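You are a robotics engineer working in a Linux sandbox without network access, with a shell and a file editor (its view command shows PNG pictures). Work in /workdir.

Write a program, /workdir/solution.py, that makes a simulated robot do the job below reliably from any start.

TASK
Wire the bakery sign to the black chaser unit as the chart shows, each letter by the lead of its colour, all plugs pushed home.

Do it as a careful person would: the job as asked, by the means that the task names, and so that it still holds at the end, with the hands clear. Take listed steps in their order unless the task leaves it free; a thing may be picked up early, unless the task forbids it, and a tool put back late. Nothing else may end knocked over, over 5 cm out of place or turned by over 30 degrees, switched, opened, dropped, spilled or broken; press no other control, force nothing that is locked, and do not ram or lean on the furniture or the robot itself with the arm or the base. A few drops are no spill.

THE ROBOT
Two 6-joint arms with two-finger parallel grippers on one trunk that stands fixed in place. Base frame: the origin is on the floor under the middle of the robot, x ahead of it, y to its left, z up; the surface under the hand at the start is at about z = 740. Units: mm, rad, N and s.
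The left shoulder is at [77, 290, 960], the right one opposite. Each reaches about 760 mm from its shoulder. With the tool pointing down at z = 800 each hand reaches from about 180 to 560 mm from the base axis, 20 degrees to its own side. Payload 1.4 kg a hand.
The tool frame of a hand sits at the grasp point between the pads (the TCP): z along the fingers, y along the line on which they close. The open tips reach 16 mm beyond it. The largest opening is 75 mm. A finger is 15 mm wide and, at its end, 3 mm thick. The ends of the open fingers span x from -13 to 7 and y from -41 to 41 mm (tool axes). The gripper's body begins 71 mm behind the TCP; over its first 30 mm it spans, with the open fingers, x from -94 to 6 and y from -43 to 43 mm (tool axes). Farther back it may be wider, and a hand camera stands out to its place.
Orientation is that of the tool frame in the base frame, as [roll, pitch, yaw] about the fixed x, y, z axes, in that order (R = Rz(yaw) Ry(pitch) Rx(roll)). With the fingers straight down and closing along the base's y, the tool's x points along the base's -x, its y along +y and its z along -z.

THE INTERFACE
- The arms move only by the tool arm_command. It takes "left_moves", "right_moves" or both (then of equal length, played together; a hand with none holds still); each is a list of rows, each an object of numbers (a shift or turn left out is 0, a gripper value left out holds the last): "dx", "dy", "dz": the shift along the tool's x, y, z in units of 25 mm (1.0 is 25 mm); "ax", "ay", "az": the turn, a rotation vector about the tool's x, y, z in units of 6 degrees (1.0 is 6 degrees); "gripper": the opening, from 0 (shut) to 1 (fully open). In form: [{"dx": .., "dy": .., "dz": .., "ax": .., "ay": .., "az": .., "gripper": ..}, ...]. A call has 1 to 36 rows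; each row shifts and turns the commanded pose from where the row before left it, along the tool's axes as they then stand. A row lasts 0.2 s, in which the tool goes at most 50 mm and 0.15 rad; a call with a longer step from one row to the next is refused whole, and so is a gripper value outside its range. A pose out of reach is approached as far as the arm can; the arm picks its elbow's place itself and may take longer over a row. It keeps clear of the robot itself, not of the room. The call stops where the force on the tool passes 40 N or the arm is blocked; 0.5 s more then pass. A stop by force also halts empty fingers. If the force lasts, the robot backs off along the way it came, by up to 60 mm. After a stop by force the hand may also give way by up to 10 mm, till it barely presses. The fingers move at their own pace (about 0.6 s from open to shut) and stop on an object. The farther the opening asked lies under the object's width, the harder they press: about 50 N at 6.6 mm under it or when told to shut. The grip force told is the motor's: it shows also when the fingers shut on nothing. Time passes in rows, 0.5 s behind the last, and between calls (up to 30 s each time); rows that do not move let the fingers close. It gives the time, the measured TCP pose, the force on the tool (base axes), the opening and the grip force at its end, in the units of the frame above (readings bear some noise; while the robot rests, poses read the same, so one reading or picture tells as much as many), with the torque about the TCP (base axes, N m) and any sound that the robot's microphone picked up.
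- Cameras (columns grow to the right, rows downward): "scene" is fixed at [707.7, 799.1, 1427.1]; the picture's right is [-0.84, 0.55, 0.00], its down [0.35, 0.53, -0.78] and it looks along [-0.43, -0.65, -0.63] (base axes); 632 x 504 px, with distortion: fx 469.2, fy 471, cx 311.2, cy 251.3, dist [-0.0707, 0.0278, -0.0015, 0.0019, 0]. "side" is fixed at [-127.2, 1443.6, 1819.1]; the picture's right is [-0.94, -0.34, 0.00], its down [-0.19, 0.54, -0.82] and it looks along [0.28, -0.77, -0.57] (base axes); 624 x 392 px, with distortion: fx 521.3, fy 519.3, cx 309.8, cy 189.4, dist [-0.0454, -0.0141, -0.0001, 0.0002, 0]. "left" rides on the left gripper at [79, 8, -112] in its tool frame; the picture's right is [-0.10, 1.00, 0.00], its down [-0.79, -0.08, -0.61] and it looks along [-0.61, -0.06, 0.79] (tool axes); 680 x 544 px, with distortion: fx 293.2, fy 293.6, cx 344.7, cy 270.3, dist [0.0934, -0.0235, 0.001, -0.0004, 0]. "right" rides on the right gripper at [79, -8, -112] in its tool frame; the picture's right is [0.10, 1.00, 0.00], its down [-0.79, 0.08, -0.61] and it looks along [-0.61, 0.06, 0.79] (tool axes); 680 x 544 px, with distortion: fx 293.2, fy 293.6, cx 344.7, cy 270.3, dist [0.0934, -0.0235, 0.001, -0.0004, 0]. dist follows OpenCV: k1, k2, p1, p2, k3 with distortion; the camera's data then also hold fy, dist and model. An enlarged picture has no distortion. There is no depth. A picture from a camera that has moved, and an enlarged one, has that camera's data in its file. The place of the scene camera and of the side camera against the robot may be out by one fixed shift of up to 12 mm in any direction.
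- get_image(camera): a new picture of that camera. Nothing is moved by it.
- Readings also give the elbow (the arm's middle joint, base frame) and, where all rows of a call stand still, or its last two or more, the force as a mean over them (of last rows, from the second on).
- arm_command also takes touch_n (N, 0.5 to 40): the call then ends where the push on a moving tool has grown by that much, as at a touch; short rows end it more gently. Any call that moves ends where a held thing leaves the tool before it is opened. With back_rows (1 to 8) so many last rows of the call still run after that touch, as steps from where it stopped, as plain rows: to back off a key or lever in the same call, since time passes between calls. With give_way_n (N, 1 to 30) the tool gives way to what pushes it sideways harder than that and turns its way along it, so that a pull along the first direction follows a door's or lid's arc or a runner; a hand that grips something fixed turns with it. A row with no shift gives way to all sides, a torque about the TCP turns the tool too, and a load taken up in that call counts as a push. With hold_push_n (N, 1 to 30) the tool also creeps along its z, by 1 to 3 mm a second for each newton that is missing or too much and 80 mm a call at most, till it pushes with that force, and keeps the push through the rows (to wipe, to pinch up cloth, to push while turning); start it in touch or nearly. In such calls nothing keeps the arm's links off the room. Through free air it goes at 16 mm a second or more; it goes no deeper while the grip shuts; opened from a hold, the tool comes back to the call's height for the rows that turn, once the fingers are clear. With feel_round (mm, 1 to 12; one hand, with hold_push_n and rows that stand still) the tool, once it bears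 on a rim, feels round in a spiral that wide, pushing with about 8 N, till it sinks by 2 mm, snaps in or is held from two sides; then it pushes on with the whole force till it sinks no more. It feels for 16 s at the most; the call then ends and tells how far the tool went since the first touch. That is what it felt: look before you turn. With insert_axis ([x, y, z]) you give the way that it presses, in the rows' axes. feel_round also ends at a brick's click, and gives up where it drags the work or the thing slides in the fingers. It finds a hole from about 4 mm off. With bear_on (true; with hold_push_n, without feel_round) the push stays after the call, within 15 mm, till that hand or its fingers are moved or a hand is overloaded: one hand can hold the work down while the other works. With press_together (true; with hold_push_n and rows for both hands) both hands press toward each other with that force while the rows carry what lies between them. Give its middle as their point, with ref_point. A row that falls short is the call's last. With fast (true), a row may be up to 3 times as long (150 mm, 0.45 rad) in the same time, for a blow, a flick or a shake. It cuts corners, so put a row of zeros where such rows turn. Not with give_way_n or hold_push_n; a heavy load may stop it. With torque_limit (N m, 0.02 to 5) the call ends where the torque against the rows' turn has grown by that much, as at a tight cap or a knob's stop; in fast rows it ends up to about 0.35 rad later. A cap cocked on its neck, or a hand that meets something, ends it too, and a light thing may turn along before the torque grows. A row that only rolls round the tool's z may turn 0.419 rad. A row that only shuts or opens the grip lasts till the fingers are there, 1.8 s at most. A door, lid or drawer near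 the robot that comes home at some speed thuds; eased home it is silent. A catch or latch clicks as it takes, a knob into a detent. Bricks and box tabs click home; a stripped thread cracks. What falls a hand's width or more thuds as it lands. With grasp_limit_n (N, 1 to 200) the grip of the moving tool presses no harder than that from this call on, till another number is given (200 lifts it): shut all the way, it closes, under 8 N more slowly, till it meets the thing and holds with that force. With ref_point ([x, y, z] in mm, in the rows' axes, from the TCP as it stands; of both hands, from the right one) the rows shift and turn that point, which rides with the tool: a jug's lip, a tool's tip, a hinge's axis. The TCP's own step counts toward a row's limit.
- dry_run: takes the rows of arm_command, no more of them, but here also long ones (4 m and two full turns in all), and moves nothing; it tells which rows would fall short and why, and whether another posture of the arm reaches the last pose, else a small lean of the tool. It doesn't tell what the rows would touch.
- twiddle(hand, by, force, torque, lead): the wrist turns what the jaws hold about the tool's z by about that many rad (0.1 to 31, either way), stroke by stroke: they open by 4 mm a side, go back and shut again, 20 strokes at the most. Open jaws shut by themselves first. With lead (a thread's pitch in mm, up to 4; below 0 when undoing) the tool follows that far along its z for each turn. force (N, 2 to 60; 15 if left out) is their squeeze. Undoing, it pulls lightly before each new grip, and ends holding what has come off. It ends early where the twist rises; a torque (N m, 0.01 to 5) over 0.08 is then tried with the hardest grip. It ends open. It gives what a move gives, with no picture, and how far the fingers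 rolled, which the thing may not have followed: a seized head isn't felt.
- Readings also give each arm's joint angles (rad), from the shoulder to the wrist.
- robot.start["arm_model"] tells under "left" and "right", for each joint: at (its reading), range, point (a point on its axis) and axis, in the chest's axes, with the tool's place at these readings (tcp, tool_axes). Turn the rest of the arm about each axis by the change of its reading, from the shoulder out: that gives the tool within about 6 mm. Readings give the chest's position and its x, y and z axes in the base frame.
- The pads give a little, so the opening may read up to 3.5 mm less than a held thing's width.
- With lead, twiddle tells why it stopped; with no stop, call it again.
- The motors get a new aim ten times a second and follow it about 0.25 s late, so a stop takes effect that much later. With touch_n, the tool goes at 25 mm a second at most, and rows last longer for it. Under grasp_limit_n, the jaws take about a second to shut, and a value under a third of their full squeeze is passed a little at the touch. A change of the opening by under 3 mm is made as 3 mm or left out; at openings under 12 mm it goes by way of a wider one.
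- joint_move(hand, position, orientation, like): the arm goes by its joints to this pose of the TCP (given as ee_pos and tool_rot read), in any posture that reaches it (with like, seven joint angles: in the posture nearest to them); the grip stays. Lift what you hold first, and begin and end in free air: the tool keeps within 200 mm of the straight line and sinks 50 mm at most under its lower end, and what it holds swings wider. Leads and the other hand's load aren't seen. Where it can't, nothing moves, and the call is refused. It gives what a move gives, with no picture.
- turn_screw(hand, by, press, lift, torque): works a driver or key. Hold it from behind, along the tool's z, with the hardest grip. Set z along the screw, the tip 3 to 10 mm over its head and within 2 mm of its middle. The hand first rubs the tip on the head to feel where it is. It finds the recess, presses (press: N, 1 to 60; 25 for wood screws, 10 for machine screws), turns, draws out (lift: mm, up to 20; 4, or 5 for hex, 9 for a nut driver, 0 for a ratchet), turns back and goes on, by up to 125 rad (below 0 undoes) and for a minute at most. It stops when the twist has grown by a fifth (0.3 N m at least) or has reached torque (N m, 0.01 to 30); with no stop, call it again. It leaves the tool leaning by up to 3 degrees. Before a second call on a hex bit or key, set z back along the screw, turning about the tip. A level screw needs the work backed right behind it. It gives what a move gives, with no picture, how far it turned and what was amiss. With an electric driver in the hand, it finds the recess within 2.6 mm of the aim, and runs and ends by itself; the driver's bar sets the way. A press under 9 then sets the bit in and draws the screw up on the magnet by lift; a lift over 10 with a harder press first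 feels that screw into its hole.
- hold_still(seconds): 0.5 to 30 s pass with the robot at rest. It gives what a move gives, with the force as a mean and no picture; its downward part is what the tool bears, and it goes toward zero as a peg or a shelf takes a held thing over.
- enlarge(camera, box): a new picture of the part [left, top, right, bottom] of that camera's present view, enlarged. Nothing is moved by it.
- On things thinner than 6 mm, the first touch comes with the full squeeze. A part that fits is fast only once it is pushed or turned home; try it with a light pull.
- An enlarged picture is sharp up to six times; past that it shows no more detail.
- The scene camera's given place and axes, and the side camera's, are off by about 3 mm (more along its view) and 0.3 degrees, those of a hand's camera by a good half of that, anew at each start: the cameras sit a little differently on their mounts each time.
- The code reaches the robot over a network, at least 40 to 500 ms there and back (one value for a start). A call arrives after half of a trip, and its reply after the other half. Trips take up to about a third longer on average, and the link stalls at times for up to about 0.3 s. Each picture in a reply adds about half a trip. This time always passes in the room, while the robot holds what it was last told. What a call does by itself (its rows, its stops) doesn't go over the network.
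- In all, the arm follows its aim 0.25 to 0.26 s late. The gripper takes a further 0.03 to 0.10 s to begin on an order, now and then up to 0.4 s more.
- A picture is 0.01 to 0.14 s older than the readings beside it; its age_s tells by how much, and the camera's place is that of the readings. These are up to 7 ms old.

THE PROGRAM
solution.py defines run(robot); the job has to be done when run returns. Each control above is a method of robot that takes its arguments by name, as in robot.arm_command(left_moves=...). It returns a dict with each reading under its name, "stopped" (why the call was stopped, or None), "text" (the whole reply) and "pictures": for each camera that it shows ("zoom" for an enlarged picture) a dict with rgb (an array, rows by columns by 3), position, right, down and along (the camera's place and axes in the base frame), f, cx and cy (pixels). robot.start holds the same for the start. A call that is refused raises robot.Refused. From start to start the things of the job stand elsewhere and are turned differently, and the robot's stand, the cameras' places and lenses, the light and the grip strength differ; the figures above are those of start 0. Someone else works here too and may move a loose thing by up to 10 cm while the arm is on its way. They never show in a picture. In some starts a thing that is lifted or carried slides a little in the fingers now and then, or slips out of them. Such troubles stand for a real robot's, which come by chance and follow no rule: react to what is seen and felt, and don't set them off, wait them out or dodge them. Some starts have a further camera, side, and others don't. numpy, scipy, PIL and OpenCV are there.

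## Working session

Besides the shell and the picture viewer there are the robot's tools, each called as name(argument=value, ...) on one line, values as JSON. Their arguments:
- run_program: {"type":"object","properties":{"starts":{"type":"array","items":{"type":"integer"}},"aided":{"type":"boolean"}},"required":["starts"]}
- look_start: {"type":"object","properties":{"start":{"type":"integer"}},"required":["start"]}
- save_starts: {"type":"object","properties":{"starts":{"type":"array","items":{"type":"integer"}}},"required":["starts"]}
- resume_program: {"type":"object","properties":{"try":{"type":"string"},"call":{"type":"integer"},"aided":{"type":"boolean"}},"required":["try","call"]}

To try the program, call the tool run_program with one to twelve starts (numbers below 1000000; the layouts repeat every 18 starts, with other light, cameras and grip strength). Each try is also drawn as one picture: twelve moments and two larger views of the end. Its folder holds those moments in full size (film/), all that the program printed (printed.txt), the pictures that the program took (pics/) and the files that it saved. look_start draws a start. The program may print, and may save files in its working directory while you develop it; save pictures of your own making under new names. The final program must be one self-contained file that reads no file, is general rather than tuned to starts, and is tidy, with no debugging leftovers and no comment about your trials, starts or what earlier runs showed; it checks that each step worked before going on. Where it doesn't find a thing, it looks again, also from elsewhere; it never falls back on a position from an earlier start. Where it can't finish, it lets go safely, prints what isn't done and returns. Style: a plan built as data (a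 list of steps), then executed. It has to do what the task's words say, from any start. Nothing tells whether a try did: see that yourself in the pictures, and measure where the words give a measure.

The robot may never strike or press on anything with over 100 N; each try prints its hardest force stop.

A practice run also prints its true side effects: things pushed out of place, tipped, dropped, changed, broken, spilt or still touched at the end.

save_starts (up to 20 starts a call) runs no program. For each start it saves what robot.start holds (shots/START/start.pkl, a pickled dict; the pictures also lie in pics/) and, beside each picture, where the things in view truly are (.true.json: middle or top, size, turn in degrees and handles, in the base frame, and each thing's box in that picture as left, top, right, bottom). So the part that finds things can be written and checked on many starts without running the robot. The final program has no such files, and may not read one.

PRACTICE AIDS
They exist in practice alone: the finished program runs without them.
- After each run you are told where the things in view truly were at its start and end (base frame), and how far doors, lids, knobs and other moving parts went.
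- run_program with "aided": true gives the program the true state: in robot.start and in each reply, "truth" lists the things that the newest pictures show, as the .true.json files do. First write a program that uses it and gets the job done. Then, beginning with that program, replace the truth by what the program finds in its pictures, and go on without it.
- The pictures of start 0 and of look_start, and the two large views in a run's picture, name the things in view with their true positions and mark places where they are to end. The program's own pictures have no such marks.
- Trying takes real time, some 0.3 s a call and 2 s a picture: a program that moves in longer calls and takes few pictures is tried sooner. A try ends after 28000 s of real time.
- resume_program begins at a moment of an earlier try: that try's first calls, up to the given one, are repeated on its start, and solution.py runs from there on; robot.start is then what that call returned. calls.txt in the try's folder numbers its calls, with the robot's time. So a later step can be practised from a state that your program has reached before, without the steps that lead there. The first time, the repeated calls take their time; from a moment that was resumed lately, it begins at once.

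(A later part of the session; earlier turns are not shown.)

```bash
cd /workdir; cat src/10_base.py src/30_arm.py
```

```text
from collections import namedtuple
from itertools import islice, product

import cv2
import numpy as np
from scipy.ndimage import gaussian_filter1d
from scipy.spatial.transform import Rotation

X, Y, Z = np.eye(3)
TABLE = 740.0
SIDE = {"left": 1, "right": -1}

# The rig's frame lies amid the chaser's sockets: x toward the sign, y toward socket 1, z up.
CHASER_TOP = 36.0
SIGN_FACE = 174.4
CHASER_SOCKETS = np.array([[0, 100 - 40 * k, 0] for k in range(6)], float)
SIGN_SOCKETS = np.array([[SIGN_FACE, 205 - 82 * k, -7.2] for k in range(6)], float)
DIGITS = np.array([[-27.57, 100.2, 0], [-27.13, 60.09, 0], [-26.81, 19.44, 0],
                   [-26.88, -20.49, 0], [-26.5, -59.77, 0], [-26.82, -99.43, 0]])
DIGIT_AREAS = np.array([106.5, 126.9, 125.8, 124.5, 138.6, 138.2])
MARKS = np.vstack([DIGITS, CHASER_SOCKETS, SIGN_SOCKETS])


class Trouble(Exception):
    """A step did not come off."""


# ---------------------------------------------------------------- geometry

def unit(v):
    return np.asarray(v, float) / np.linalg.norm(v)


def turn(vector):
    return cv2.Rodrigues(np.asarray(vector, float))[0]


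def turn_of(matrix):
    return Rotation.from_matrix(matrix[:3, :3]).as_rotvec()


def frame(position=(0, 0, 0), axes=np.eye(3)):
    pose = np.eye(4)
    pose[:3, :3], pose[:3, 3] = axes, position
    return pose


def inv(pose):
    return frame(-pose[:3, 3] @ pose[:3, :3], pose[:3, :3].T)


def apply(pose, points):
    return np.asarray(points, float) @ pose[:3, :3].T + pose[:3, 3]


def about(point, spin, shift=(0, 0, 0)):
    """The motion that turns by the vector spin about a point and then shifts."""
    axes = turn(spin)
    return frame(point - axes @ point + shift, axes)


def moved(pose, shift):
    return frame(pose[:3, 3] + shift, pose[:3, :3])


def squared(columns):
    u, _, v = np.linalg.svd(np.array(columns, float).T)
    return u @ v


def hand_pose(position, yaw=0.0, tilt=0.0, roll=0.0):
    """Fingers down, then leant forward by tilt and turned about the vertical by yaw (degrees)."""
    axes = Rotation.from_euler("ZYX", [yaw, -tilt, roll], degrees=True).as_matrix()
    return frame(position, axes @ np.diag([-1.0, 1.0, -1.0]))


def between(a, b, share):
    axes = a[:3, :3] @ turn(share * turn_of(inv(a) @ b))
    return frame(a[:3, 3] + share * (b[:3, 3] - a[:3, 3]), axes)


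def apart(a, b):
    """The distance in mm and the angle in degrees between two poses."""
    return np.linalg.norm(a[:3, 3] - b[:3, 3]), np.degrees(np.linalg.norm(turn_of(inv(a) @ b)))


def heading(vector):
    return np.degrees(np.arctan2(vector[1], vector[0]))


def toward(degrees):
    """The level unit vector at a heading."""
    return np.array([np.cos(np.radians(degrees)), np.sin(np.radians(degrees)), 0.0])


def wrapped(degrees):
    return (degrees + 180) % 360 - 180


def disc(radius):
    return cv2.getStructuringElement(cv2.MORPH_ELLIPSE, (2 * int(radius) + 1,) * 2)


class View:
    """A picture with its camera, whose pose has the axes right, down and along."""

    def __init__(self, picture):
        self.rgb = picture["rgb"]
        self.lens = np.array([[picture["f"], 0, picture["cx"]],
                              [0, picture.get("fy", picture["f"]), picture["cy"]], [0, 0, 1.0]])
        self.dist = np.array(picture.get("dist", np.zeros(5)), float)
        self.told = frame(picture["position"], squared([picture[k] for k in ("right", "down", "along")]))
        self.pose = self.told

    def pixels(self, points, pose=None):
        q = apply(inv(self.pose if pose is None else pose), points)
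        depth = np.maximum(q[..., 2], 1e-3)
        x, y = q[..., 0] / depth, q[..., 1] / depth
        r = np.minimum(x * x + y * y, 3.0)
        k1, k2, p1, p2 = self.dist[:4]
        k = 1 + k1 * r + k2 * r * r
        u = x * k + 2 * p1 * x * y + p2 * (r + 2 * x * x)
        v = y * k + p1 * (r + 2 * y * y) + 2 * p2 * x * y
        return np.stack([u * self.lens[0, 0] + self.lens[0, 2], v * self.lens[1, 1] + self.lens[1, 2]], -1)

    def rays(self, pixels):
        flat = cv2.undistortPoints(np.asarray(pixels, float).reshape(-1, 1, 2), self.lens, self.dist).reshape(-1, 2)
        return np.c_[flat, np.ones(len(flat))] @ self.pose[:3, :3].T

    def shows(self, points, margin=0):
        uv = self.pixels(points)
        return ((uv >= margin) & (uv <= np.array(self.rgb.shape[1::-1]) - 1 - margin)).all(-1)

    def flat(self, middle, across, down, half_width, half_height, step, image=None):
        """The picture drawn on a plane, and the place of each of its pixels."""
        u = np.arange(-half_width, half_width + step / 2, step)
        v = np.arange(-half_height, half_height + step / 2, step)
        places = middle + u[None, :, None] * across + v[:, None, None] * down
        table = np.clip(self.pixels(places), -9, 9999).astype(np.float32)
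        drawn = cv2.remap(self.rgb if image is None else image, table, None, cv2.INTER_LINEAR)
        return drawn.astype(np.float32), places


# ---------------------------------------------------------------- an arm, and how its true pose differs from its readings

OFFSET_SPREAD = np.radians([1.3, 0.5, 0.6, 2.0, 2.0, 2.0])
SAG = np.array([0, 0.0008, 0, 0.009, 0.008, 0])
SAG_SPREAD = np.array([0, 0.0005, 0.001, 0.003, 0.005, 0])
PLAY = np.array([0.002] * 3 + [0.5] * 3)
UNKNOWNS = 48
STIFFNESS = np.array([80, 80, 80, 10, 10, 10.0])
SLACK = np.radians([0.25, 0.55, 0.35, 0.4, 0.38, 0.3])


class Arm:
    """One arm's readings and chain. Its errors are six numbers a joint, the joints' sag and the camera's seat."""

    def __init__(self, name, start):
        model = start["arm_model"][name]
        self.name, self.side = name, SIDE[name]
        self.used = [i for i, axis in enumerate(model["axis"]) if np.any(axis)]
        chest = frame(start["chest position"], squared(start["chest axes"]))
        self.rest = np.array(model["at"])[self.used]
        self.limits = np.array(model["range"])[self.used]
        self.points = apply(chest, np.array(model["point"])[self.used])
        self.axes = np.array([chest[:3, :3] @ unit(model["axis"][i]) for i in self.used])
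        self.tool = chest @ frame(model["tcp"], squared(model["tool_axes"]))
        self.base = self.points[0]
        self.errors = np.zeros(UNKNOWNS)
        self.middle = 0.0
        self.read(start)
        self.aim, self.bias = self.joints, np.zeros(6)
        self.home = hand_pose([270, 360 * self.side, 980], 0, -8)
        self.ready = self.solve(hand_pose([380, 220 * self.side, 840], 0, 10))
        self.first = View(start["pictures"][name])
        self.eye = inv(self.told) @ self.first.told
        bench = bench_colour(self.first.rgb)
        self.balance = BENCH_TONE * bench[1] / bench

    def read(self, reply):
        axes = Rotation.from_euler("xyz", reply[self.name + "_tool_rot"]).as_matrix()
        self.told = frame(reply[self.name + "_ee_pos"], axes)
        self.joints = np.array(reply[self.name + "_joint angles"])[self.used]
        finer = self.solve(self.told, margin=-0.1)
        self.joints = self.joints if finer is None else finer
        self.width = reply[self.name + "_grip_width"]
        self.force = np.array(reply[self.name + "_ft_force"])

    def chain(self, joints):
        """The tool's pose, and each joint's point and axes (the first is the one it turns about)."""
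        motion, points, bases = np.eye(4), [], []
        for point, axis, angle in zip(self.points, self.axes, joints - self.rest):
            other = unit(np.cross(axis, X if abs(axis[2]) > 0.7 else Z))
            points.append(apply(motion, point))
            bases.append(np.array([axis, other, np.cross(axis, other)]) @ motion[:3, :3].T)
            motion = motion @ about(point, axis * angle)
        return motion @ self.tool, np.array(points), np.array(bases)

    def slopes(self, joints, point=(0, 0, 0)):
        """How a point of the tool moves (mm) and the tool turns with each joint."""
        tool, points, bases = self.chain(joints)
        return np.vstack([np.cross(bases[:, 0], apply(tool, point) - points).T, bases[:, 0].T])

    def yielding(self, joints, push, point=(0, 0, 0)):
        """How far the joints give way when a point of the tool pushes with a force (N)."""
        return self.slopes(joints, point)[:3].T @ push / 1000 / STIFFNESS

    def solve(self, target, joints=None, margin=0.0):
        """Joint angles that reach a pose, or None."""
        joints = self.joints if joints is None else joints
        low, high = self.limits[:, 0] + margin, self.limits[:, 1] - margin
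        last = np.inf
        for count in range(40):
            tool, points, bases = self.chain(joints)
            miss = np.r_[(target[:3, 3] - tool[:3, 3]) / 200, turn_of(target @ inv(tool))]
            size = np.linalg.norm(miss)
            if size < 2e-4:
                return joints
            if count > 8 and size > 0.98 * last:
                break
            slopes = np.vstack([np.cross(bases[:, 0], tool[:3, 3] - points).T / 200, bases[:, 0].T])
            step = slopes.T @ np.linalg.solve(slopes @ slopes.T + 1e-3 * np.eye(6), miss)
            joints, last = np.clip(joints + step * min(1, 0.5 / (np.abs(step).max() + 1e-9)), low, high), size
        return None

    def error_motions(self, joints):
        """For each joint its point, its usual sag, and what one unit of each unknown does there."""
        tool, points, bases = self.chain(joints)
        masses = [(1, 1.47, points[1:3].mean(0)), (2, 0.98, points[2:4].mean(0)), (3, 0.47, points[3:5].mean(0)),
                  (4, 0.4, points[5]), (5, 0.8, apply(tool, [-38, 0, -95]))]
        parts = []
        for j, (point, base) in enumerate(zip(points, bases)):
            lever = sum(mass * (place - point) for link, mass, place in masses if link >= j)
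            torque = 9.81e-3 * np.cross(lever, -Z) @ base[0]
            built = 1.0 if j < 5 else 0.0
            effect = np.zeros((6, UNKNOWNS))
            effect[:3, 6 * j:6 * j + 3] = base.T * [OFFSET_SPREAD[j], 0.003 * built, 0.003 * built]
            effect[3:, 6 * j + 3:6 * j + 6] = base.T * 0.8 * built
            effect[:3, 36 + j] = base[0] * torque * SAG_SPREAD[j]
            parts.append((point, np.r_[base[0] * torque * SAG[j], 0, 0, 0], effect))
        return parts

    def error(self, parts):
        """The motion that takes the tool from where it is read to where it is."""
        total = np.eye(4)
        for point, usual, effect in parts:
            motion = usual + effect @ self.errors
            total = total @ about(point, motion[:3], motion[3:])
        return total

    @property
    def seat(self):
        return frame(self.errors[45:] * 1.5, turn(self.errors[42:45] * 0.003))

    @property
    def pose(self):
        return self.error(self.error_motions(self.joints)) @ self.told

    def camera(self, view):
        """The pose of this hand's camera at a view, and how it changes with each unknown."""
        pose = self.error(view.parts) @ view.told @ self.seat
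        slopes = np.zeros((6, UNKNOWNS))
        for point, _, effect in view.parts:
            slopes[:3] += effect[:3]
            slopes[3:] += effect[3:] + np.cross(effect[:3].T, pose[:3, 3] - point).T
        slopes[:3, 42:45] = pose[:3, :3] * 0.003
        slopes[3:, 45:] = pose[:3, :3] * 1.5
        return pose, slopes

    def joints_for(self, target, joints=None):
        """What the joints have to read for the tool to be at a pose, or None."""
        joints = self.joints if joints is None else joints
        for _ in range(3):
            last, joints = joints, self.solve(inv(self.error(self.error_motions(joints))) @ target, joints)
            if joints is None or np.abs(joints - last).max() < 0.01:
                break
        return joints


def rows_through(poses, step, swing, grip=None):
    """The rows that lead straight from each pose to the next, at most step mm and swing rad at a time."""
    rows = []
    for a, b in zip(poses, poses[1:]):
        distance, angle = apart(a, b)
        count = max(1, int(np.ceil(max(distance / step, np.radians(angle) / swing))))
        for i in range(count):
            change = inv(between(a, b, i / count)) @ between(a, b, (i + 1) / count)
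            values = np.r_[change[:3, 3] / 25, np.degrees(turn_of(change)) / 6]
            rows.append(dict(zip(("dx", "dy", "dz", "ax", "ay", "az"), map(float, values))))
    if grip is not None:
        rows[0]["gripper"] = float(np.clip(grip / 75, 0, 1))
    return rows


class Cell:
    """The robot at its bench: it moves, looks, and keeps the rig's pose and the arms' errors up to date."""

    def __init__(self, robot):
        self.robot = robot
        self.arms = {name: Arm(name, robot.start) for name in SIDE}
        self.rig = None
        self.sightings = []
        self.snaps = 0

    def command(self, arm, rows, aim=None, **options):
        """Runs rows that end at the joint angles aim, and tells whether they did."""
        for i in range(0, len(rows), 36):
            reply = self.robot.arm_command(**{arm.name + "_moves": rows[i:i + 36]}, **options)
            for each in self.arms.values():
                each.read(reply)
            self.snaps += "snap" in str(reply.get("heard"))
            if reply["stopped"] or "out of reach" in reply["text"]:
                arm.aim = arm.joints
                return False
        arm.aim = arm.aim if aim is None else aim
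        return True

    def drive(self, arm, stops, step=30, swing=0.12, grip=None, push=None, point=(0, 0, 0), **options):
        """Moves through joint angles in one call. The command leads each joint by its slack, and by what
        it will yield to a push (N, at a point of the tool; one for all stops or one for each)."""
        joints, lead, aims = arm.joints, arm.aim - arm.joints, [arm.aim]
        way = np.zeros(6)
        for stop, force in zip(stops, np.broadcast_to(0 if push is None else push, (len(stops), 3))):
            last, joints = joints, stop
            change = joints - last
            long = np.abs(change).max() > 0.2
            if long:
                before = arm.solve(between(arm.chain(joints)[0], arm.chain(last)[0], 0.2), joints)
                change = change if before is None else joints - before
            way = np.where(np.abs(change) > 0.0008, np.sign(change), way)
            lead = np.where(way != 0, arm.bias + way * SLACK, np.clip(lead, arm.bias - SLACK, arm.bias + SLACK))
            if not long and push is None:
                aims.append(last + lead - 0.2 * way * SLACK)
            aims.append(joints + lead + arm.yielding(joints, force, point))
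        aims = np.clip(aims, arm.limits[:, 0], arm.limits[:, 1])
        rows = rows_through([arm.chain(aim)[0] for aim in aims], step, swing, grip)
        done = self.command(arm, rows, aims[-1], **options)
        if done and push is None:
            arm.bias = arm.bias + 0.7 * np.abs(way) * np.clip(joints - arm.joints, -0.03, 0.03)
        return done

    def go(self, arm, *targets, **options):
        """Moves the tool through poses in one call."""
        stops = [arm.joints]
        for target in targets:
            joints = arm.joints_for(target, stops[-1])
            stops.append(arm.joints_for(target, arm.ready) if joints is None else joints)
            if stops[-1] is None:
                raise Trouble("a pose is out of the %s arm's reach" % arm.name)
        return self.drive(arm, stops[1:], **options)

    def within_reach(self, arm, pose):
        """The pose, or as much of the way to it as the arm can go."""
        poses = (between(arm.pose, pose, share) for share in (1, 0.8, 0.6, 0.4, 0.2))
        return next((nearer for nearer in poses if arm.joints_for(nearer) is not None), arm.pose)

    def settle(self, arm, target, within=1.0, degrees=1.0, tries=4, point=(0, 0, 0)):
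        """Nudges the tool until a point that rides with it is where the target has it."""
        for _ in range(tries):
            now = arm.pose
            if np.linalg.norm(apply(now, point) - apply(target, point)) < within and apart(now, target)[1] < degrees:
                return True
            self.go(arm, target, step=10)
        return np.linalg.norm(apply(arm.pose, point) - apply(target, point)) < 2 * within

    def grip(self, arm, width, **options):
        self.command(arm, [{"gripper": float(np.clip(width / 75, 0, 1))}, {}], **options)

    def look(self, arm, box=None):
        """A picture by a hand's camera, enlarged to a box if one is given, with the camera's true pose."""
        if box is None:
            view = View(self.robot.get_image(camera=arm.name)["pictures"][arm.name])
        else:
            view = View(self.robot.enlarge(camera=arm.name, box=[int(v) for v in box])["pictures"]["zoom"])
        view.arm, view.parts = arm, arm.error_motions(arm.joints)
        view.pose = arm.camera(view)[0]
        return view

    def zoom(self, arm, points):
        """An enlarged picture that takes in some points."""
        pixels = arm.first.pixels(points, arm.pose @ arm.eye @ arm.seat)
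        edge = np.array(arm.first.rgb.shape[1::-1])
        low = np.clip(pixels.min(0), 0, edge - 60)
        return self.look(arm, np.r_[low, np.clip(pixels.max(0), low + 50, edge - 1)])

    def look_at(self, arm, plug, around):
        """An enlarged picture of a plug and of what lies within so many mm of it."""
        return self.zoom(arm, apply(plug, CORNERS * (np.r_[PIN_END, BODY[1:]] + around)))

    def sight(self, view, rough=False):
        """Fits a view to the marks that it shows and learns from them. Gives their number."""
        start = view.arm.camera(view)[0]
        view.pose = start
        if all(other.arm is not view.arm for other in self.sightings):
            # An arm may be off by more than the digits are apart, so its first view has to show all six.
            rig = find_rig(view, self.rig)
            if rig is None:
                return 0
            view.pose = self.rig @ inv(rig) @ start
        if rough:
            view.pose, _ = fit_camera(view, start, self.rig, find_marks(view, self.rig, 19), PLAY * 18)
        marks = find_marks(view, self.rig, 6)
        view.pose, marks = fit_camera(view, start, self.rig, marks, PLAY * (18 if rough else 3))
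        view.marks = marks
        if len(marks) >= (8 if rough else 4):
            self.sightings.append(view)
            self.calibrate()
            view.pose, _ = fit_camera(view, view.arm.camera(view)[0], self.rig, marks, PLAY * 1.5)
        return len(marks)

    def calibrate(self):
        """Least squares for the rig's pose and both arms' errors over all sightings."""
        first = {name: 4 + UNKNOWNS * i for i, name in enumerate(self.arms)}
        for _ in range(2):
            normal = np.diag(np.r_[1e-4, 1e-4, 4.0, 1.0, np.ones(2 * UNKNOWNS)])
            pull = -np.r_[0, 0, 4.0 * (self.rig[2, 3] - TABLE - CHASER_TOP), 0,
                          np.concatenate([arm.errors for arm in self.arms.values()])]
            for view in self.sightings:
                pose, by_errors = view.arm.camera(view)
                miss, slopes = mark_misses(view, pose, self.rig, view.marks)
                motion = np.zeros((6, len(pull)))
                motion[3:, :3] = -np.eye(3)
                motion[:, 3] = -np.r_[Z, np.cross(Z, pose[:3, 3] - self.rig[:3, 3])]
                motion[:, first[view.arm.name]:first[view.arm.name] + UNKNOWNS] = by_errors
                weight = np.linalg.inv(0.25 ** 2 * np.eye(len(miss)) + (slopes * PLAY ** 2) @ slopes.T)
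                if view is not self.sightings[-1]:
                    weight /= max(1.0, miss @ weight @ miss / (len(miss) + 12))
                normal += motion.T @ (slopes.T @ weight @ slopes) @ motion
                pull += motion.T @ (slopes.T @ weight @ miss)
            change = np.linalg.solve(normal, pull)
            self.rig = about(self.rig[:3, 3], Z * change[3], change[:3]) @ self.rig
            for name, arm in self.arms.items():
                arm.errors = arm.errors + change[first[name]:first[name] + UNKNOWNS]

    def at_rig(self, position, yaw=0.0, tilt=0.0, roll=0.0):
        return self.rig @ hand_pose(position, yaw, tilt, roll)

    def park(self, arm):
        above = moved(arm.pose, Z * max(0.0, 930 - arm.pose[2, 3]))
        self.go(arm, above, arm.home, step=40, grip=75)

    def find_rig(self):
        guess = frame([340, 0, TABLE + CHASER_TOP])
        for name, place in (("left", (290, 20, 985)), ("right", (290, -20, 985)),
                            ("left", (370, 110, 970)), ("right", (370, -110, 970))):
            arm = self.arms[name]
            self.go(arm, hand_pose(place), step=40)
            view = self.look(arm)
            self.rig = find_rig(view, guess)
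            if self.rig is not None and self.sight(view, rough=True) >= 8:
                return arm
            self.sightings = []
            self.park(arm)
        raise Trouble("the chaser is not to be seen")

    def tour(self, arm):
        """Shows the rig to a hand's camera from many postures."""
        s, seen = arm.side, 0
        stops = [((-10, 40, 170), 0, 12, 0), ((0, -30, 100), 0, 25, 0), ((20, 0, 90), -45, 35, 0),
                 ((20, 60, 130), 35, 10, 0), ((0, 150, 150), 0, 10, -22), ((10, 170, 110), -50, 35, 0),
                 ((40, 250, 130), -75, 25, 0), ((0, 300, 190), -35, 10, 0)]
        for extra in ([], [((-30, 0, 210), 0, 12, 0)]):
            for (x, y, z), yaw, tilt, roll in extra + stops:
                poses = (self.at_rig([x - nearer / 2, s * (y + nearer), z], s * yaw, tilt, s * roll) for nearer in (0, 40, 80))
                for pose in islice((pose for pose in poses if arm.joints_for(pose, arm.ready) is not None), 1):
                    self.go(arm, pose, step=40)
                    seen += self.sight(self.look(arm), rough=seen < 5) >= 8
            if seen >= 4:
                return
        raise Trouble("the %s hand's camera does not make out the rig" % arm.name)
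```

```bash
cd /workdir; cat src/60_job.py
```

```text
# ---------------------------------------------------------------- handling the leads

# A way of taking a lying plug: its pin toward the camera (way -1) or away from it (way 1), the hand's tilt and roll,
# how far behind the plug's middle the pads come, and how far they are open.
Take = namedtuple("Take", "way tilt roll back opening")
TAKES = {"chaser": [Take(-1, tilt, 0, 10.5, opening) for opening in (30, 24)
                    for tilt in (-10, -5, -15, -20, 0, -25, -30, 5)],
         "sign": [Take(1, tilt, roll, 4.6, opening) for opening in (30, 24)
                  for roll in (0, -8, 8, -15, 15) for tilt in (22, 26, 30, 18)]}
ANY_TAKE = [Take(way, tilt, roll, back, opening) for back, opening in ((5, 26), (12, 22), (23, 18), (37, 16))
            for roll in (0, -15, 15) for tilt in (15, 30, 0, 45, -15, -30) for way in (1, -1)]
BODY_WIDTHS = (10.5, 14)
HOLD_ANGLES = np.arange(-100, 86, 2.5)


class Hands(Cell):
    """Moves the hands about the rig, and finds, takes and sets down plugs."""

    def __init__(self, robot):
        super().__init__(robot)
        self.plugged = set()
        self.litter = np.zeros((0, 3))
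        self.hold = None
        self.votes = np.zeros(len(HOLD_ANGLES))
        self.widths = (0, 0)

    @property
    def floor(self):
        return self.rig[2, 3] - CHASER_TOP

    def local(self, points):
        return apply(inv(self.rig), points)

    def boxes(self):
        """The fixtures and the plugs that are in, in the rig's frame."""
        return np.array(list(FIXTURES) + [lead.socket(end) + PLUG_BOXES[end] for end, lead in self.plugged])

    def gap(self, pose, points):
        """How far points that ride with a pose keep from the rig."""
        return least_gap(apply(inv(self.rig) @ pose, points), self.boxes())

    def lead_gap(self, points):
        """How far points of the rig's frame keep, as seen from above, from the leads that are in at both ends."""
        runs = [line([lead.socket("chaser"), lead.socket("sign") - 30 * X]) for end, lead in self.plugged if end == "sign"]
        return min((np.linalg.norm((run[:, None] - points)[..., :2], axis=2).min() for run in runs), default=99.0)

    def fits(self, arm, pose, width=13, push=(0, 0, 0), gap=1.5):
        if self.gap(pose, hand_points(width)) < gap:
            return False
        joints = posture(arm, pose, push)
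        return joints is not None and self.gap(pose, wrist_points(arm, joints)) > WRIST_RADIUS + gap

    def in_sight(self, eye, points):
        return ~hidden_by(self.local(points), self.local(eye), self.boxes() + [[-2], [2]]) \
            & ~hidden_by(points, eye, [CHEST_PLATE + [[-6], [6]]])

    def bearing(self, arm, point):
        """The yaw at which an arm reaches straight out to a point of the rig."""
        return heading(self.rig[:3, :3].T @ (apply(self.rig, point) - arm.base))

    def nearest_first(self, point):
        return sorted(self.arms.values(), key=lambda arm: np.linalg.norm(point - arm.base))

    def raised(self, arm, pose, height):
        """The pose lifted to a height over the rig; leant outward, and then eased toward home, as far as the reach calls for."""
        lifted = moved(pose, Z * max(0.0, self.rig[2, 3] + height - pose[2, 3]))
        for share in np.linspace(0, 1, 11):
            eased = frame(between(lifted, arm.home, share ** 3)[:3, 3], between(lifted, arm.home, share)[:3, :3])
            across = unit(np.cross(eased[:3, 3] - arm.base, Z))
            for lean in list(range(0, 73, 6)) + [-6, -12, -18]:
                leant = about(eased[:3, 3], across * np.radians(lean)) @ eased
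                if posture(arm, leant) is not None:
                    return leant
        return arm.home

    def aloft(self, arm, point, tilt=20):
        """A pose over a point of the rig, with the hand reaching straight out."""
        return self.raised(arm, self.at_rig(point, self.bearing(arm, point), tilt), -99)

    def travel(self, arm, target, height=CRUISE, **options):
        """Up, across and down to a pose."""
        first, last = self.raised(arm, arm.pose, height), self.raised(arm, target, height)
        joints = (posture(arm, first) + posture(arm, last)) / 2
        middle = frame((first[:3, 3] + last[:3, 3]) / 2, arm.chain(joints)[0][:3, :3])
        vias = [middle] if apart(first, last)[1] > 60 and posture(arm, middle) is not None else []
        self.go(arm, first, *vias, last, target, **options)

    def rest(self, arm):
        if apart(arm.pose, arm.home)[0] > 20:
            self.travel(arm, arm.home, step=45, grip=75)

    def make_way(self, arm):
        for other in self.arms.values():
            if other is not arm:
                self.rest(other)

    # ------------------------------------------------------------ finding a plug

    def look_from(self, place):
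        """A picture from above a place of the rig, by the nearer hand."""
        point = np.r_[place, 185.0]
        arm = self.nearest_first(apply(self.rig, point))[0]
        point[0] = max(point[0], arm.home[0, 3] - 20 - self.rig[0, 3])
        pose = self.raised(arm, self.at_rig(point, self.bearing(arm, point) / 3, -6), 0)
        if apart(arm.pose, pose)[0] > 20:
            self.make_way(arm)
            self.travel(arm, pose, step=45, grip=75)
        view = self.look(arm)
        self.sight(view)
        return view

    def likely_plugs(self, view, colour):
        return lying_plugs(view, colour, self.floor + BODY[2], lambda points: self.in_sight(view.pose[:3, 3], points))

    def survey(self, place, colour, wanted):
        """The loose plugs of a colour that are seen from above a place, of those that are wanted."""
        view = self.look_from(place)
        litter = clutter(view, self.floor + 2)
        self.litter = litter[self.in_sight(view.pose[:3, 3], litter)]
        found = [(score, plug) for score, plug in self.likely_plugs(view, colour)
                 if score > 0.45 and wanted(plug) and self.in_sight(view.pose[:3, 3], plug[:3, 3])
                 and view.shows(apply(plug, np.outer([-26, 26], X))).all()]
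        log('survey', view.arm.name, colour, [('%.2f' % s, pd(self, p)) for s, p in found], truth_rig(self, colour))  #dev
        for score, plug in found[:4]:
            plug = plug if score > 0.9 else self.close_look(view.arm, colour, plug, 0.8)
            if plug is not None:
                yield plug

    def room_at(self, plug):
        """How far the nearest cable keeps from a plug's place."""
        points = apply(inv(plug), self.litter)[:, :2]
        return np.hypot(points[:, 0] - np.clip(points[:, 0], -25, 20), points[:, 1]).min(initial=99.0)

    def close_look(self, arm, colour, plug, least):
        """A lying plug's pose from an enlarged picture, or None if it isn't there."""
        view = self.look_at(arm, plug, 22)
        tinted = tint(view, colour)
        score, pose = match_lying(view, tinted, plug[:3, 3], heading(plug[:3, 0]) + np.arange(0, 360, 10), 16)
        quality, pose = fit_plug(view, tinted, pose, np.array([0.01, 0.03, 0.1, 3, 3, 0.3]))
        log('close look %.2f q %.2f' % (score, quality), pd(self, pose), 'moved', pose[:3, 3] - plug[:3, 3])  #dev
        return lying(pose[:3, 3], heading(pose[:3, 0])) if score > least else None

    # ------------------------------------------------------------ taking a plug and setting it down

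    def grasp(self, plug, take, rise=1.0):
        """The hand's pose for a lying plug, with the fingertips so far above the bench."""
        middle, axis = plug[:3, 3], plug[:3, 0]
        rolled = about(middle, axis * np.radians(take.roll))
        pose = rolled @ hand_pose(middle, heading(take.way * axis), take.tilt)
        lowest = apply(pose, fingers(take.opening))[:, 2].min()
        pose = moved(pose, rolled[:3, 2] * (self.floor + rise - lowest) / rolled[2, 2])
        return moved(pose, -axis * ((apply(pose, PAD) - middle) @ axis + take.back))

    def can_take(self, arm, plug, take):
        pose = self.grasp(plug, take)
        above = moved(pose, Z * 30)
        return not hidden_by(apply(plug, X * PIN_END), apply(above, arm.eye[:3, 3]), [CHEST_PLATE + [[-10], [10]]]) \
            and self.fits(arm, pose, take.opening) and posture(arm, above) is not None

    def roomy(self, plug, takes):
        """The takes for which a hand has room at a lying plug; those that leave little come last."""
        gaps = np.array([self.gap(self.grasp(plug, take), hand_points(take.opening)) for take in takes])
        return [takes[i] for i in np.argsort(-np.minimum(gaps, 5), kind="stable") if gaps[i] > 1.5]

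    def pick(self, arm, colour, plug, take):
        """Takes a lying plug and lifts it a little."""
        self.make_way(arm)
        self.travel(arm, moved(self.grasp(plug, take), Z * 30), step=35, grip=take.opening)
        seen = self.close_look(arm, colour, plug, 0.65)
        if seen is None or apart(seen, plug)[1] > 35:
            raise Trouble("the plug is not where it was")
        by_body = take.back < BODY[0]
        self.widths = BODY_WIDTHS if by_body else (2, 14)
        for rise in (1.0, 4.5):
            pose = self.grasp(seen, take, rise) @ frame(-Y * arm.middle)
            self.go(arm, moved(pose, Z * 12), step=10)
            self.go(arm, moved(pose, Z * 2), step=6)
            self.settle(arm, pose, within=1.2, degrees=2, tries=2)
            self.grip(arm, 0, grasp_limit_n=12)
            log('shut', arm.width, 'off', arm.pose[:3, 3] - pose[:3, 3])  #dev
            if self.widths[0] + 0.5 < arm.width < self.widths[1]:
                break
            self.grip(arm, take.opening)
        else:
            raise Trouble("the fingers did not close on the plug")
        if by_body:
            self.grip(arm, 0, grasp_limit_n=200)
        self.hold = as_held(inv(arm.pose) @ seen)
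        self.votes[:] = 0
        self.go(arm, moved(pose, Z * 25), step=12)
        self.check_grip(arm)

    def check_grip(self, arm):
        if not self.widths[0] < arm.width < self.widths[1]:
            self.hold = None
            raise Trouble("the plug has left the fingers")

    def measure(self, arm, colour, spread=0):
        """Finds the held plug in an enlarged picture. Its angle may be off by spread; earlier pictures have a say in it."""
        self.check_grip(arm)
        view = self.look_at(arm, arm.pose @ self.hold, 18)
        tried = np.abs(HOLD_ANGLES - held_angle(self.hold)) < spread
        angles = HOLD_ANGLES[tried] if spread else [held_angle(self.hold)]
        fits = held_plugs(view, colour, arm.pose, self.hold, angles, 9)
        if spread:
            self.votes *= 0.7
            self.votes[tried] += gaussian_filter1d([score for score, _ in fits], 0.6)
        score, hold = fits[self.votes[tried].argmax() if spread else 0]
        log('in hand %.2f' % score, hd(hold), 'tip', apply(hold, X * PIN_END), 'guess', hd(self.hold))  #dev
        if score > 0.55:
            self.hold = hold
        if score > 0.75:
            arm.middle += 0.5 * (hold[1, 3] - arm.middle)

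    def let_go(self, arm):
        self.grip(arm, 24)
        self.hold = None
        self.go(arm, moved(arm.pose, Z * 45), step=12)

    def set_down(self, arm, pose, height=50):
        """Carries the held plug to a pose of the hand, lowered till the plug or the fingers meet the bench, and lets go."""
        points = np.vstack([fingers(24), apply(self.hold, np.vstack([CORNERS * BODY, X * PIN_END]))])
        pose = moved(pose, Z * (self.floor + 1 - apply(pose, points)[:, 2].min()))
        self.travel(arm, moved(pose, Z * 12), height, step=20)
        self.go(arm, pose, step=5)
        self.let_go(arm)
```

```bash
cd /workdir; cat src/70_wire.py
```

```text
# ---------------------------------------------------------------- plugging a lead in

WALL = FIXTURES[0, 1, 0]
PIVOT_SITE = 112.0
PIVOT_REST = 24.0
# The free plug of a hanging lead is so far ahead of the hand, and meets the bench with the hand at this height.
HANG_AHEAD, HANG_HEIGHT = 57.0, 212.0
USUAL_HOLDS = {"chaser": held(-4, 20, PIVOT_REST), "sign": held(-7, 15, -68)}
FLUSH = 2.6


class Job(Hands):
    """Plugs the leads in."""

    def __init__(self, robot):
        super().__init__(robot)
        self.sides = {}
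        self.laid = {}
        self.begun = set()

    # ------------------------------------------------------------ turning a plug in the fingers

    def pivot_path(self, arm, lead, hold, tilt):
        """Poses that roll the plug against the chaser's wall until the fingers meet that wall at a tilt."""
        y = lead.socket("chaser")[1] if ("sign", lead) in self.plugged else PIVOT_SITE * arm.side
        length = np.linalg.norm((apply(hold, X * PIN_END) - PAD)[[0, 2]])
        first = np.clip(held_angle(hold) - 55, tilt, 32)
        poses = []
        for share in np.linspace(0, 1, 5):
            slope = np.radians(np.interp(share, (0, 1), (min(90 - held_angle(hold) + first, 60), 78)))
            height = np.interp(share, (0, 1), (5 - CHASER_TOP, 3 - length)) + length * np.sin(slope)
            point = [WALL + 2 + length * np.cos(slope), y, height]
            poses.append(self.at_rig(point, 0, np.interp(share, (0, 1), (first, tilt))) @ frame(-PAD))
        return poses

    def pivot_tilt(self, arm, lead):
        """The least tilt at the wall after which an arm can bring a plug to its socket in the chaser, or None."""
        for tilt in (0, 5, 10, 15):
            path = self.pivot_path(arm, lead, held(5.5, 12, 80), tilt)
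            holds = [held(-4, 20, tilt + PIVOT_REST + off) for off in (-4, 2)]
            if all(posture(arm, pose) is not None for pose in (path[0], moved(path[-1], 12 * self.rig[:3, 0]))) \
                    and all(self.spin_for(arm, "chaser", lead, hold) is not None for hold in holds):
                return tilt
        return None

    def pivot(self, arm, lead):
        """Turns the held plug until its pin points nearly along the fingers."""
        forward, tilt = self.rig[:3, 0], self.pivot_tilt(arm, lead)
        x, y, _ = self.local(arm.pose[:3, 3])
        start = moved(self.pivot_path(arm, lead, self.hold, tilt)[0], 25 * forward + 15 * Z)
        self.go(arm, self.raised(arm, arm.pose, CRUISE), step=25)
        if ("sign", lead) not in self.plugged:
            self.go(arm, self.aloft(arm, np.array([min(x, 30), y, 250])), step=25)
        self.check_grip(arm)
        self.go(arm, self.raised(arm, start, 70), start, step=20)
        self.measure(arm, lead.colour)
        path = self.pivot_path(arm, lead, self.hold, tilt)
        self.go(arm, moved(path[0], 12 * forward), step=10)
        self.go(arm, moved(path[0], 2 * forward), step=5)
        for _ in range(2):
            self.grip(arm, 0, grasp_limit_n=1)
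        self.go(arm, *path, step=3, swing=0.06, push=-np.outer([0.5, 1.5, 2, 2.5, 3], forward), point=PAD)
        log('pivoted', self.local(apply(arm.pose, PAD)), arm.width)  #dev
        self.grip(arm, 0, grasp_limit_n=200)
        away = self.raised(arm, moved(path[-1], 28 * forward + 18 * Z), -99)
        self.go(arm, moved(path[-1], 12 * forward), away, step=8)
        self.hold = about(PAD, Y * np.radians(tilt + PIVOT_REST - held_angle(self.hold))) @ self.hold
        self.votes = -0.002 * np.minimum(np.abs(HOLD_ANGLES - held_angle(self.hold)), 25) - (HOLD_ANGLES < 5)
        self.measure(arm, lead.colour, 60)
        if held_angle(self.hold) > 52 or self.spin_for(arm, "chaser", lead, self.hold) is None:
            raise Trouble("the plug does not turn in the fingers")

    # ------------------------------------------------------------ laying out a lead's free end

    def berths(self, end, lead, directions=()):
        """Places on the bench, clear of the rig, where a lead's plug for one end may lie."""
        if end == "chaser":
            spots = [(np.array([x, y, 0]), 180) for x in range(-80, 121, 40) for y in range(-400, 401, 40)]
        else:
            spots = [(lead.socket("chaser") + reach * toward(angle), angle)
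                     for reach in (125, 145, 165, 190, 215) for angle in range(-180, 180, 10)]
        for place, angle in spots:
            if ("sign", lead) in self.plugged and np.linalg.norm(place - lead.socket("sign")) > 230:
                continue
            for direction in (angle, *directions):
                berth = self.rig @ lying(place + Z * (BODY[2] - CHASER_TOP), direction)
                if abs(wrapped(direction - angle)) < 65 and self.gap(berth, SPINE) > 22 \
                        and box_gap(self.local(apply(berth, SPINE)), BENCH).max() < 0:
                    yield berth

    def crowding(self, berth):
        """A cost for how near a lying plug is to the rig and to the leads that are in."""
        return -min(self.gap(berth, SPINE), 50) - min(self.lead_gap(self.local(apply(berth, SPINE))), 60)

    def hanging(self, arm, place, height, tilt):
        """The hand's pose with which the free plug of a hanging lead is over a place."""
        yaw = self.bearing(arm, place)
        return self.at_rig(place * [1, 1, 0] - HANG_AHEAD * toward(yaw) + Z * height, yaw, tilt)

    def landing(self, arm, lead):
        """Where an arm can lay a lead's free plug so that it can be taken for the sign, and its tilt for that, or None."""
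        socket = lead.socket("chaser")
        done = {lead.colour} | {other.colour for _, other in self.plugged}
        strewn = {side for colour, side in self.sides.items() if colour not in done}
        choices = []
        for berth in self.berths("sign", lead):
            place = self.local(berth[:3, 3])
            reach = (place - socket) * [1, 1, 0]
            free = self.lead_gap(line([socket + 0.3 * reach, place]))
            if np.linalg.norm(reach) < 140 or abs(heading(reach)) > 112 or free < 15:
                continue
            for tilt in (25, 35, 48):
                if posture(arm, self.hanging(arm, place, HANG_HEIGHT + 25, tilt)) is not None:
                    cost = (abs(np.linalg.norm(reach) - 190) / 4 + abs(abs(heading(reach)) - 65) / 3 + tilt / 5
                            + 8 * (reach[1] * socket[1] < 0) + (np.sign(place[1]) in strewn) * max(0.0, abs(place[1]) - 200) / 2)
                    choices.append((cost + self.crowding(berth) - min(free, 35), place, tilt, berth))
                    break
        for _, place, tilt, berth in sorted(choices, key=lambda choice: choice[0]):
            if self.option("sign", lead, berth, self.arms.values()):
                return place, tilt
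        return None

    def lay_out(self, arm, lead):
        """Lifts the lead till it hangs, lands its free plug, and draws it out toward the chaser's socket."""
        socket = lead.socket("chaser")
        place, tilt = self.landing(arm, lead) or (socket + 110 * toward(60 * np.sign(socket[1])), 48)
        log('landing', place, tilt)  #dev
        self.laid[lead] = place
        top = self.aloft(arm, np.array([40, 150 * arm.side, 300]), tilt)
        touch = self.raised(arm, self.hanging(arm, place, HANG_HEIGHT - 4, tilt), 0)
        self.go(arm, self.raised(arm, arm.pose, CRUISE), top, step=25)
        self.go(arm, self.raised(arm, touch, 290), step=16)
        self.check_grip(arm)
        mouth = self.mouth("chaser", lead, self.spin_for(arm, "chaser", lead, self.hold))
        over = self.raised(arm, mouth @ frame(X * -PIN_END) @ inv(self.hold), 100)
        away = self.rig[:3, :3] @ unit((socket - place) * [1, 1, 0])
        sinking = [frame(touch[:3, 3] + out * away - down * Z, between(touch, over, down / 150)[:3, :3])
                   for out, down in ((40, 40), (85, 80))]
        self.go(arm, touch, *(self.raised(arm, pose, 0) for pose in sinking), over, step=12)

    # ------------------------------------------------------------ putting a held plug into its socket

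    def mouth(self, end, lead, spin=0.0):
        """A socket's mouth, with x pointing in; spin is the hand's yaw over the chaser and its roll at the sign."""
        if end == "chaser":
            return self.rig @ frame(lead.socket(end), turn(Z * np.radians(spin)) @ np.array([-Z, Y, X]).T)
        return self.rig @ frame(lead.socket(end), turn(X * np.radians(spin)))

    def spin_for(self, arm, end, lead, hold):
        """The spin of a way into a socket that the arm can manage with this hold, or None."""
        if end == "chaser":
            spins = self.bearing(arm, lead.socket(end)) + np.array([0, -15, 15, -30, 30, -45, -60]) * arm.side
        else:
            spins = np.array([0, -12, -24, 12]) * arm.side
        for spin in spins:
            mouth = self.mouth(end, lead, spin)
            home, outside = (mouth @ frame(X * -gap) @ inv(hold) for gap in (BODY[0], PIN_END + 20))
            if self.fits(arm, home, push=mouth[:3, 0] * SHOVES[end][3][0], gap=0.5) and self.fits(arm, outside):
                return spin
        return None

    def insert(self, arm, end, lead):
        """Feels for the socket with the pin and pushes the plug in. Tells whether it got there."""
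        spin = self.spin_for(arm, end, lead, self.hold)
        if spin is None:
            raise Trouble("the %s arm has no way to the socket" % arm.name)
        pin = Pin(self, arm, self.mouth(end, lead, spin))
        way = line(self.local([arm.pose[:3, 3], pin.at(-20)[:3, 3]]))
        clear = self.lead_gap(way) > 30 and way[0, 0] > 0
        self.travel(arm, pin.at(-20), height=60 if end == "chaser" else 30 if clear else 150, step=20)
        self.sight(self.look(arm))
        pin.mouth = self.mouth(end, lead, spin)
        log('insert', arm.name, end, 'spin %.0f' % spin)  #dev
        self.begun.add((end, lead))
        inside = False
        try:
            inside = pin.seek(SHOVES[end])
        finally:
            if not inside and self.hold is not None:
                pin.back_off()
        if pin.snapped and inside:
            self.plugged.add((end, lead))
        return inside

    # ------------------------------------------------------------ a plug at its socket

    def overlook(self, end, lead, aside):
        """Brings a camera to where it sees a socket from the side, and gives that camera's fitted view."""
        y = np.sign(lead.socket(end)[1])
        place, tilt = ([-60, 40 * y + aside, 125], 24) if end == "chaser" else ([55, 110 * y + aside, 170], 10)
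        pose = self.at_rig(place, 0, tilt)
        arms = self.nearest_first(apply(self.rig, lead.socket(end)))
        arm = next((arm for arm in arms if posture(arm, pose) is not None), arms[0])
        pose = self.raised(arm, pose, 0)
        if apart(arm.pose, pose)[0] > 15:
            self.make_way(arm)
            self.travel(arm, pose, 160, step=40, grip=75)
        view = self.look(arm)
        self.sight(view)
        return view

    def standing(self, end, lead):
        """How far (mm) the plug at a socket stands out of it, or None if no plug of the lead is there."""
        steps = np.array(list(product(np.arange(-12, 3.1, 0.5), (-1.5, 0, 1.5), (-1.5, 0, 1.5))))
        plugs = [self.mouth(end, lead, spin) @ frame(X * -BODY[0]) for spin in range(0, 90, 15)]
        fits = []
        for aside in (0, -60, 60):
            view = self.overlook(end, lead, aside)
            zoom = self.look_at(view.arm, plugs[0], 14)
            zoom.pose = view.pose @ inv(view.told) @ zoom.told
            tinted = tint(zoom, lead.colour, shaded=end == "chaser")
            scores = np.array([match_plug(zoom, tinted, plug, steps @ plug[:3, :3].T, 1.0, -BODY[0] - 1) for plug in plugs])
            scores = scores.max(0) - 0.01 * (steps[:, 1:] ** 2).sum(1)
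            fits.append((scores.max(), -steps[scores.argmax(), 0]))
            log('standing', end, lead.colour, aside, 'marks', len(getattr(view, 'marks', ())), '%.2f out %.1f' % fits[-1], steps[scores.argmax(), 1:])  #dev
            if fits[-1][0] > 0.5 and fits[-1][1] < FLUSH:
                return fits[-1][1]
        score, out = max(fits)
        return out if score > 0.3 else None

    def retake(self, end, lead, out):
        """Takes a plug that stands loose in its socket and draws it out. Gives the arm that holds it."""
        hold = USUAL_HOLDS[end]
        for arm in self.nearest_first(apply(self.rig, lead.socket(end))):
            spin = self.spin_for(arm, end, lead, hold)
            if spin is not None:
                break
        else:
            raise Trouble("no hand has room at the loose plug")

        def pose(back):
            droop = 0.6 * out if end == "sign" else 0.0
            return moved(self.mouth(end, lead, spin) @ frame(X * -(BODY[0] + out)) @ inv(hold) @ frame(Z * -back), Z * -droop)

        self.make_way(arm)
        self.travel(arm, self.within_reach(arm, pose(35)), 160, step=30, grip=28)
        self.sight(self.look(arm))
        self.go(arm, pose(12), pose(0), step=7)
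        self.settle(arm, pose(0), within=1.2, degrees=2, tries=2)
        self.grip(arm, 0, grasp_limit_n=200)
        self.hold, self.widths, self.votes[:] = hold, BODY_WIDTHS, 0
        self.check_grip(arm)
        Pin(self, arm, self.mouth(end, lead, spin)).back_off()
        self.stand_off(arm, end)
        return arm

    def stand_off(self, arm, end):
        """Moves a held plug from its socket to where it shows against the bench."""
        pose = moved(arm.pose, self.rig[:3, :3] @ ([60, 0, 10] if end == "chaser" else [-20, 0, 0]))
        self.go(arm, self.within_reach(arm, pose), step=12)

    # ------------------------------------------------------------ one end of a lead

    def option(self, end, lead, plug, arms):
        """One of some arms and a way of taking a lying plug from which it can be brought to its socket, or None."""
        takes = self.roomy(plug, TAKES[end])[:12]
        for arm in (arm for arm in self.nearest_first(plug[:3, 3]) if arm in arms):
            for take in takes:
                hold = as_held(inv(self.grasp(plug, take)) @ plug)
                if self.can_take(arm, plug, take) and (end == "chaser" or self.spin_for(arm, end, lead, hold) is not None):
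                    return arm, take
        return None

    def lookouts(self, end, lead):
        """Places from which to look for a lead's loose plug, the likeliest first."""
        y = lead.socket("chaser")[1]
        if end == "chaser" and ("sign", lead) not in self.plugged:
            side = self.sides.get(lead.colour, 1)
            places = [(-45, 335), (20, 210), (-45, 430), (110, 380), (-45, 0), (-45, -335), (40, -210), (120, 0)]
            return [(x, out * side) for x, out in places]
        first = [self.laid[lead][:2] - (25, 0)] if lead in self.laid else []
        return first + [(x, y + np.sign(y) * out) for x, out in ((60, 60), (0, 200), (60, -110), (-70, 0), (120, 190))]

    def find(self, end, lead):
        """The loose plugs of a lead, as they are found."""
        found = []
        fixed = [lead.socket(end) for end in ("chaser", "sign") if (end, lead) in self.plugged]

        def wanted(plug):
            return all(apart(plug, other)[0] > 30 for other in found) \
                and all(np.linalg.norm(self.local(plug[:3, 3]) - socket) < 320 for socket in fixed)

        for place in self.lookouts(end, lead):
            for plug in self.survey(place, lead.colour, wanted):
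                found.append(plug)
                yield plug
                if len(found) + len(fixed) == 2:
                    return

    def shift(self, end, lead, plugs, arms):
        """Moves a plug that can't be taken for its socket as it lies to a free place where it can."""
        for plug in plugs:
            takes = [(arm, take) for take in self.roomy(plug, ANY_TAKE)[:60] for arm in self.nearest_first(plug[:3, 3])]
            takes = list(islice(((arm, take) for arm, take in takes if self.can_take(arm, plug, take)), 4))

            def cost(berth):
                distance, angle = apart(berth, plug)
                return abs(distance - 50) / 3 + angle / 3 - min(self.room_at(berth), 25) + self.crowding(berth)

            directions = heading(self.rig[:3, :3].T @ plug[:3, 0]) + np.array([0, -30, 30, -70, 70, -120, 120])
            berths = sorted(self.berths(end, lead, directions) if takes else [], key=cost)[:200]
            for twists, berth in product(((0, -18, 18), (0,)), berths):
                arm, take = next(((arm, take) for arm, take in takes if self.can_take(arm, berth, take)), (None, None))
                if take and all(self.option(end, lead, berth @ lying((0, 0, 0), twist), arms) for twist in twists):
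                    log('shift', arm.name, take, 'to', pd(self, berth), twists)  #dev
                    STATS.append('s')  #dev
                    self.pick(arm, lead.colour, plug, take)
                    self.set_down(arm, self.grasp(berth, take))
                    self.laid[lead] = self.local(berth[:3, 3])
                    return
        raise Trouble("the plug lies where no hand can move it")

    def put_down(self, arm, end, lead):
        """Lays a held plug at the nearest free place."""
        def cost(berth):
            return np.linalg.norm((berth - arm.pose)[:2, 3]) / 4 + self.crowding(berth)

        takes = [Take(-1, tilt, 0, 8, 30) if held_angle(self.hold) > 0 else Take(1, tilt + 35, 0, 8, 30) for tilt in (-10, 5)]
        for berth in sorted(self.berths(end, lead), key=cost):
            for take in takes:
                if self.can_take(arm, berth, take):
                    self.set_down(arm, self.grasp(berth, take), CRUISE)
                    self.laid[lead] = self.local(berth[:3, 3])
                    return

    def arms_for(self, end, lead):
        """The arms that may take a lead's plug to one of its sockets."""
        arms = [arm for arm in self.arms.values() if end == "sign" or self.pivot_tilt(arm, lead) is not None]
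        if end == "chaser" and ("sign", lead) not in self.plugged:
            return [arm for arm in arms if self.landing(arm, lead)] or arms
        return arms

    def fetch(self, end, lead, move_first):
        """Finds a loose plug and takes it, ready for a socket. Gives the arm, or None if the plug had to be moved first."""
        arms = self.arms_for(end, lead)
        plugs, option = [], None
        for plug in self.find(end, lead):
            plugs.append(plug)
            option = self.option(end, lead, plug, arms)
            if option:
                break
        if not plugs:
            raise Trouble("no loose plug of this colour is to be seen")
        if option is None or move_first:
            self.shift(end, lead, plugs[-1:] if option else sorted(plugs, key=lambda plug: plug[0, 3]), arms)
            return None
        arm, take = option
        log('take', arm.name, take)  #dev
        self.pick(arm, lead.colour, plugs[-1], take)
        if end == "chaser":
            self.pivot(arm, lead)
            if ("sign", lead) not in self.plugged:
                self.lay_out(arm, lead)
        return arm

    def plug_in(self, end, lead, move_first):
        """One go at a socket. A plug counts as home once it has snapped in or is seen to sit flush."""
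        out = self.standing(end, lead) if (end, lead) in self.begun else None
        if out is not None and out < FLUSH:
            self.plugged.add((end, lead))
            return
        if out is None:
            self.begun.discard((end, lead))
        arm = self.fetch(end, lead, move_first) if out is None else self.retake(end, lead, out)
        if arm is None:
            return
        for attempt in range(3):
            self.measure(arm, lead.colour, 20 if end == "chaser" or attempt or out else 0)
            if self.insert(arm, end, lead):
                self.let_go(arm)
                return
            self.stand_off(arm, end)
        self.begun.discard((end, lead))
        raise Trouble("the plug does not go in")
```

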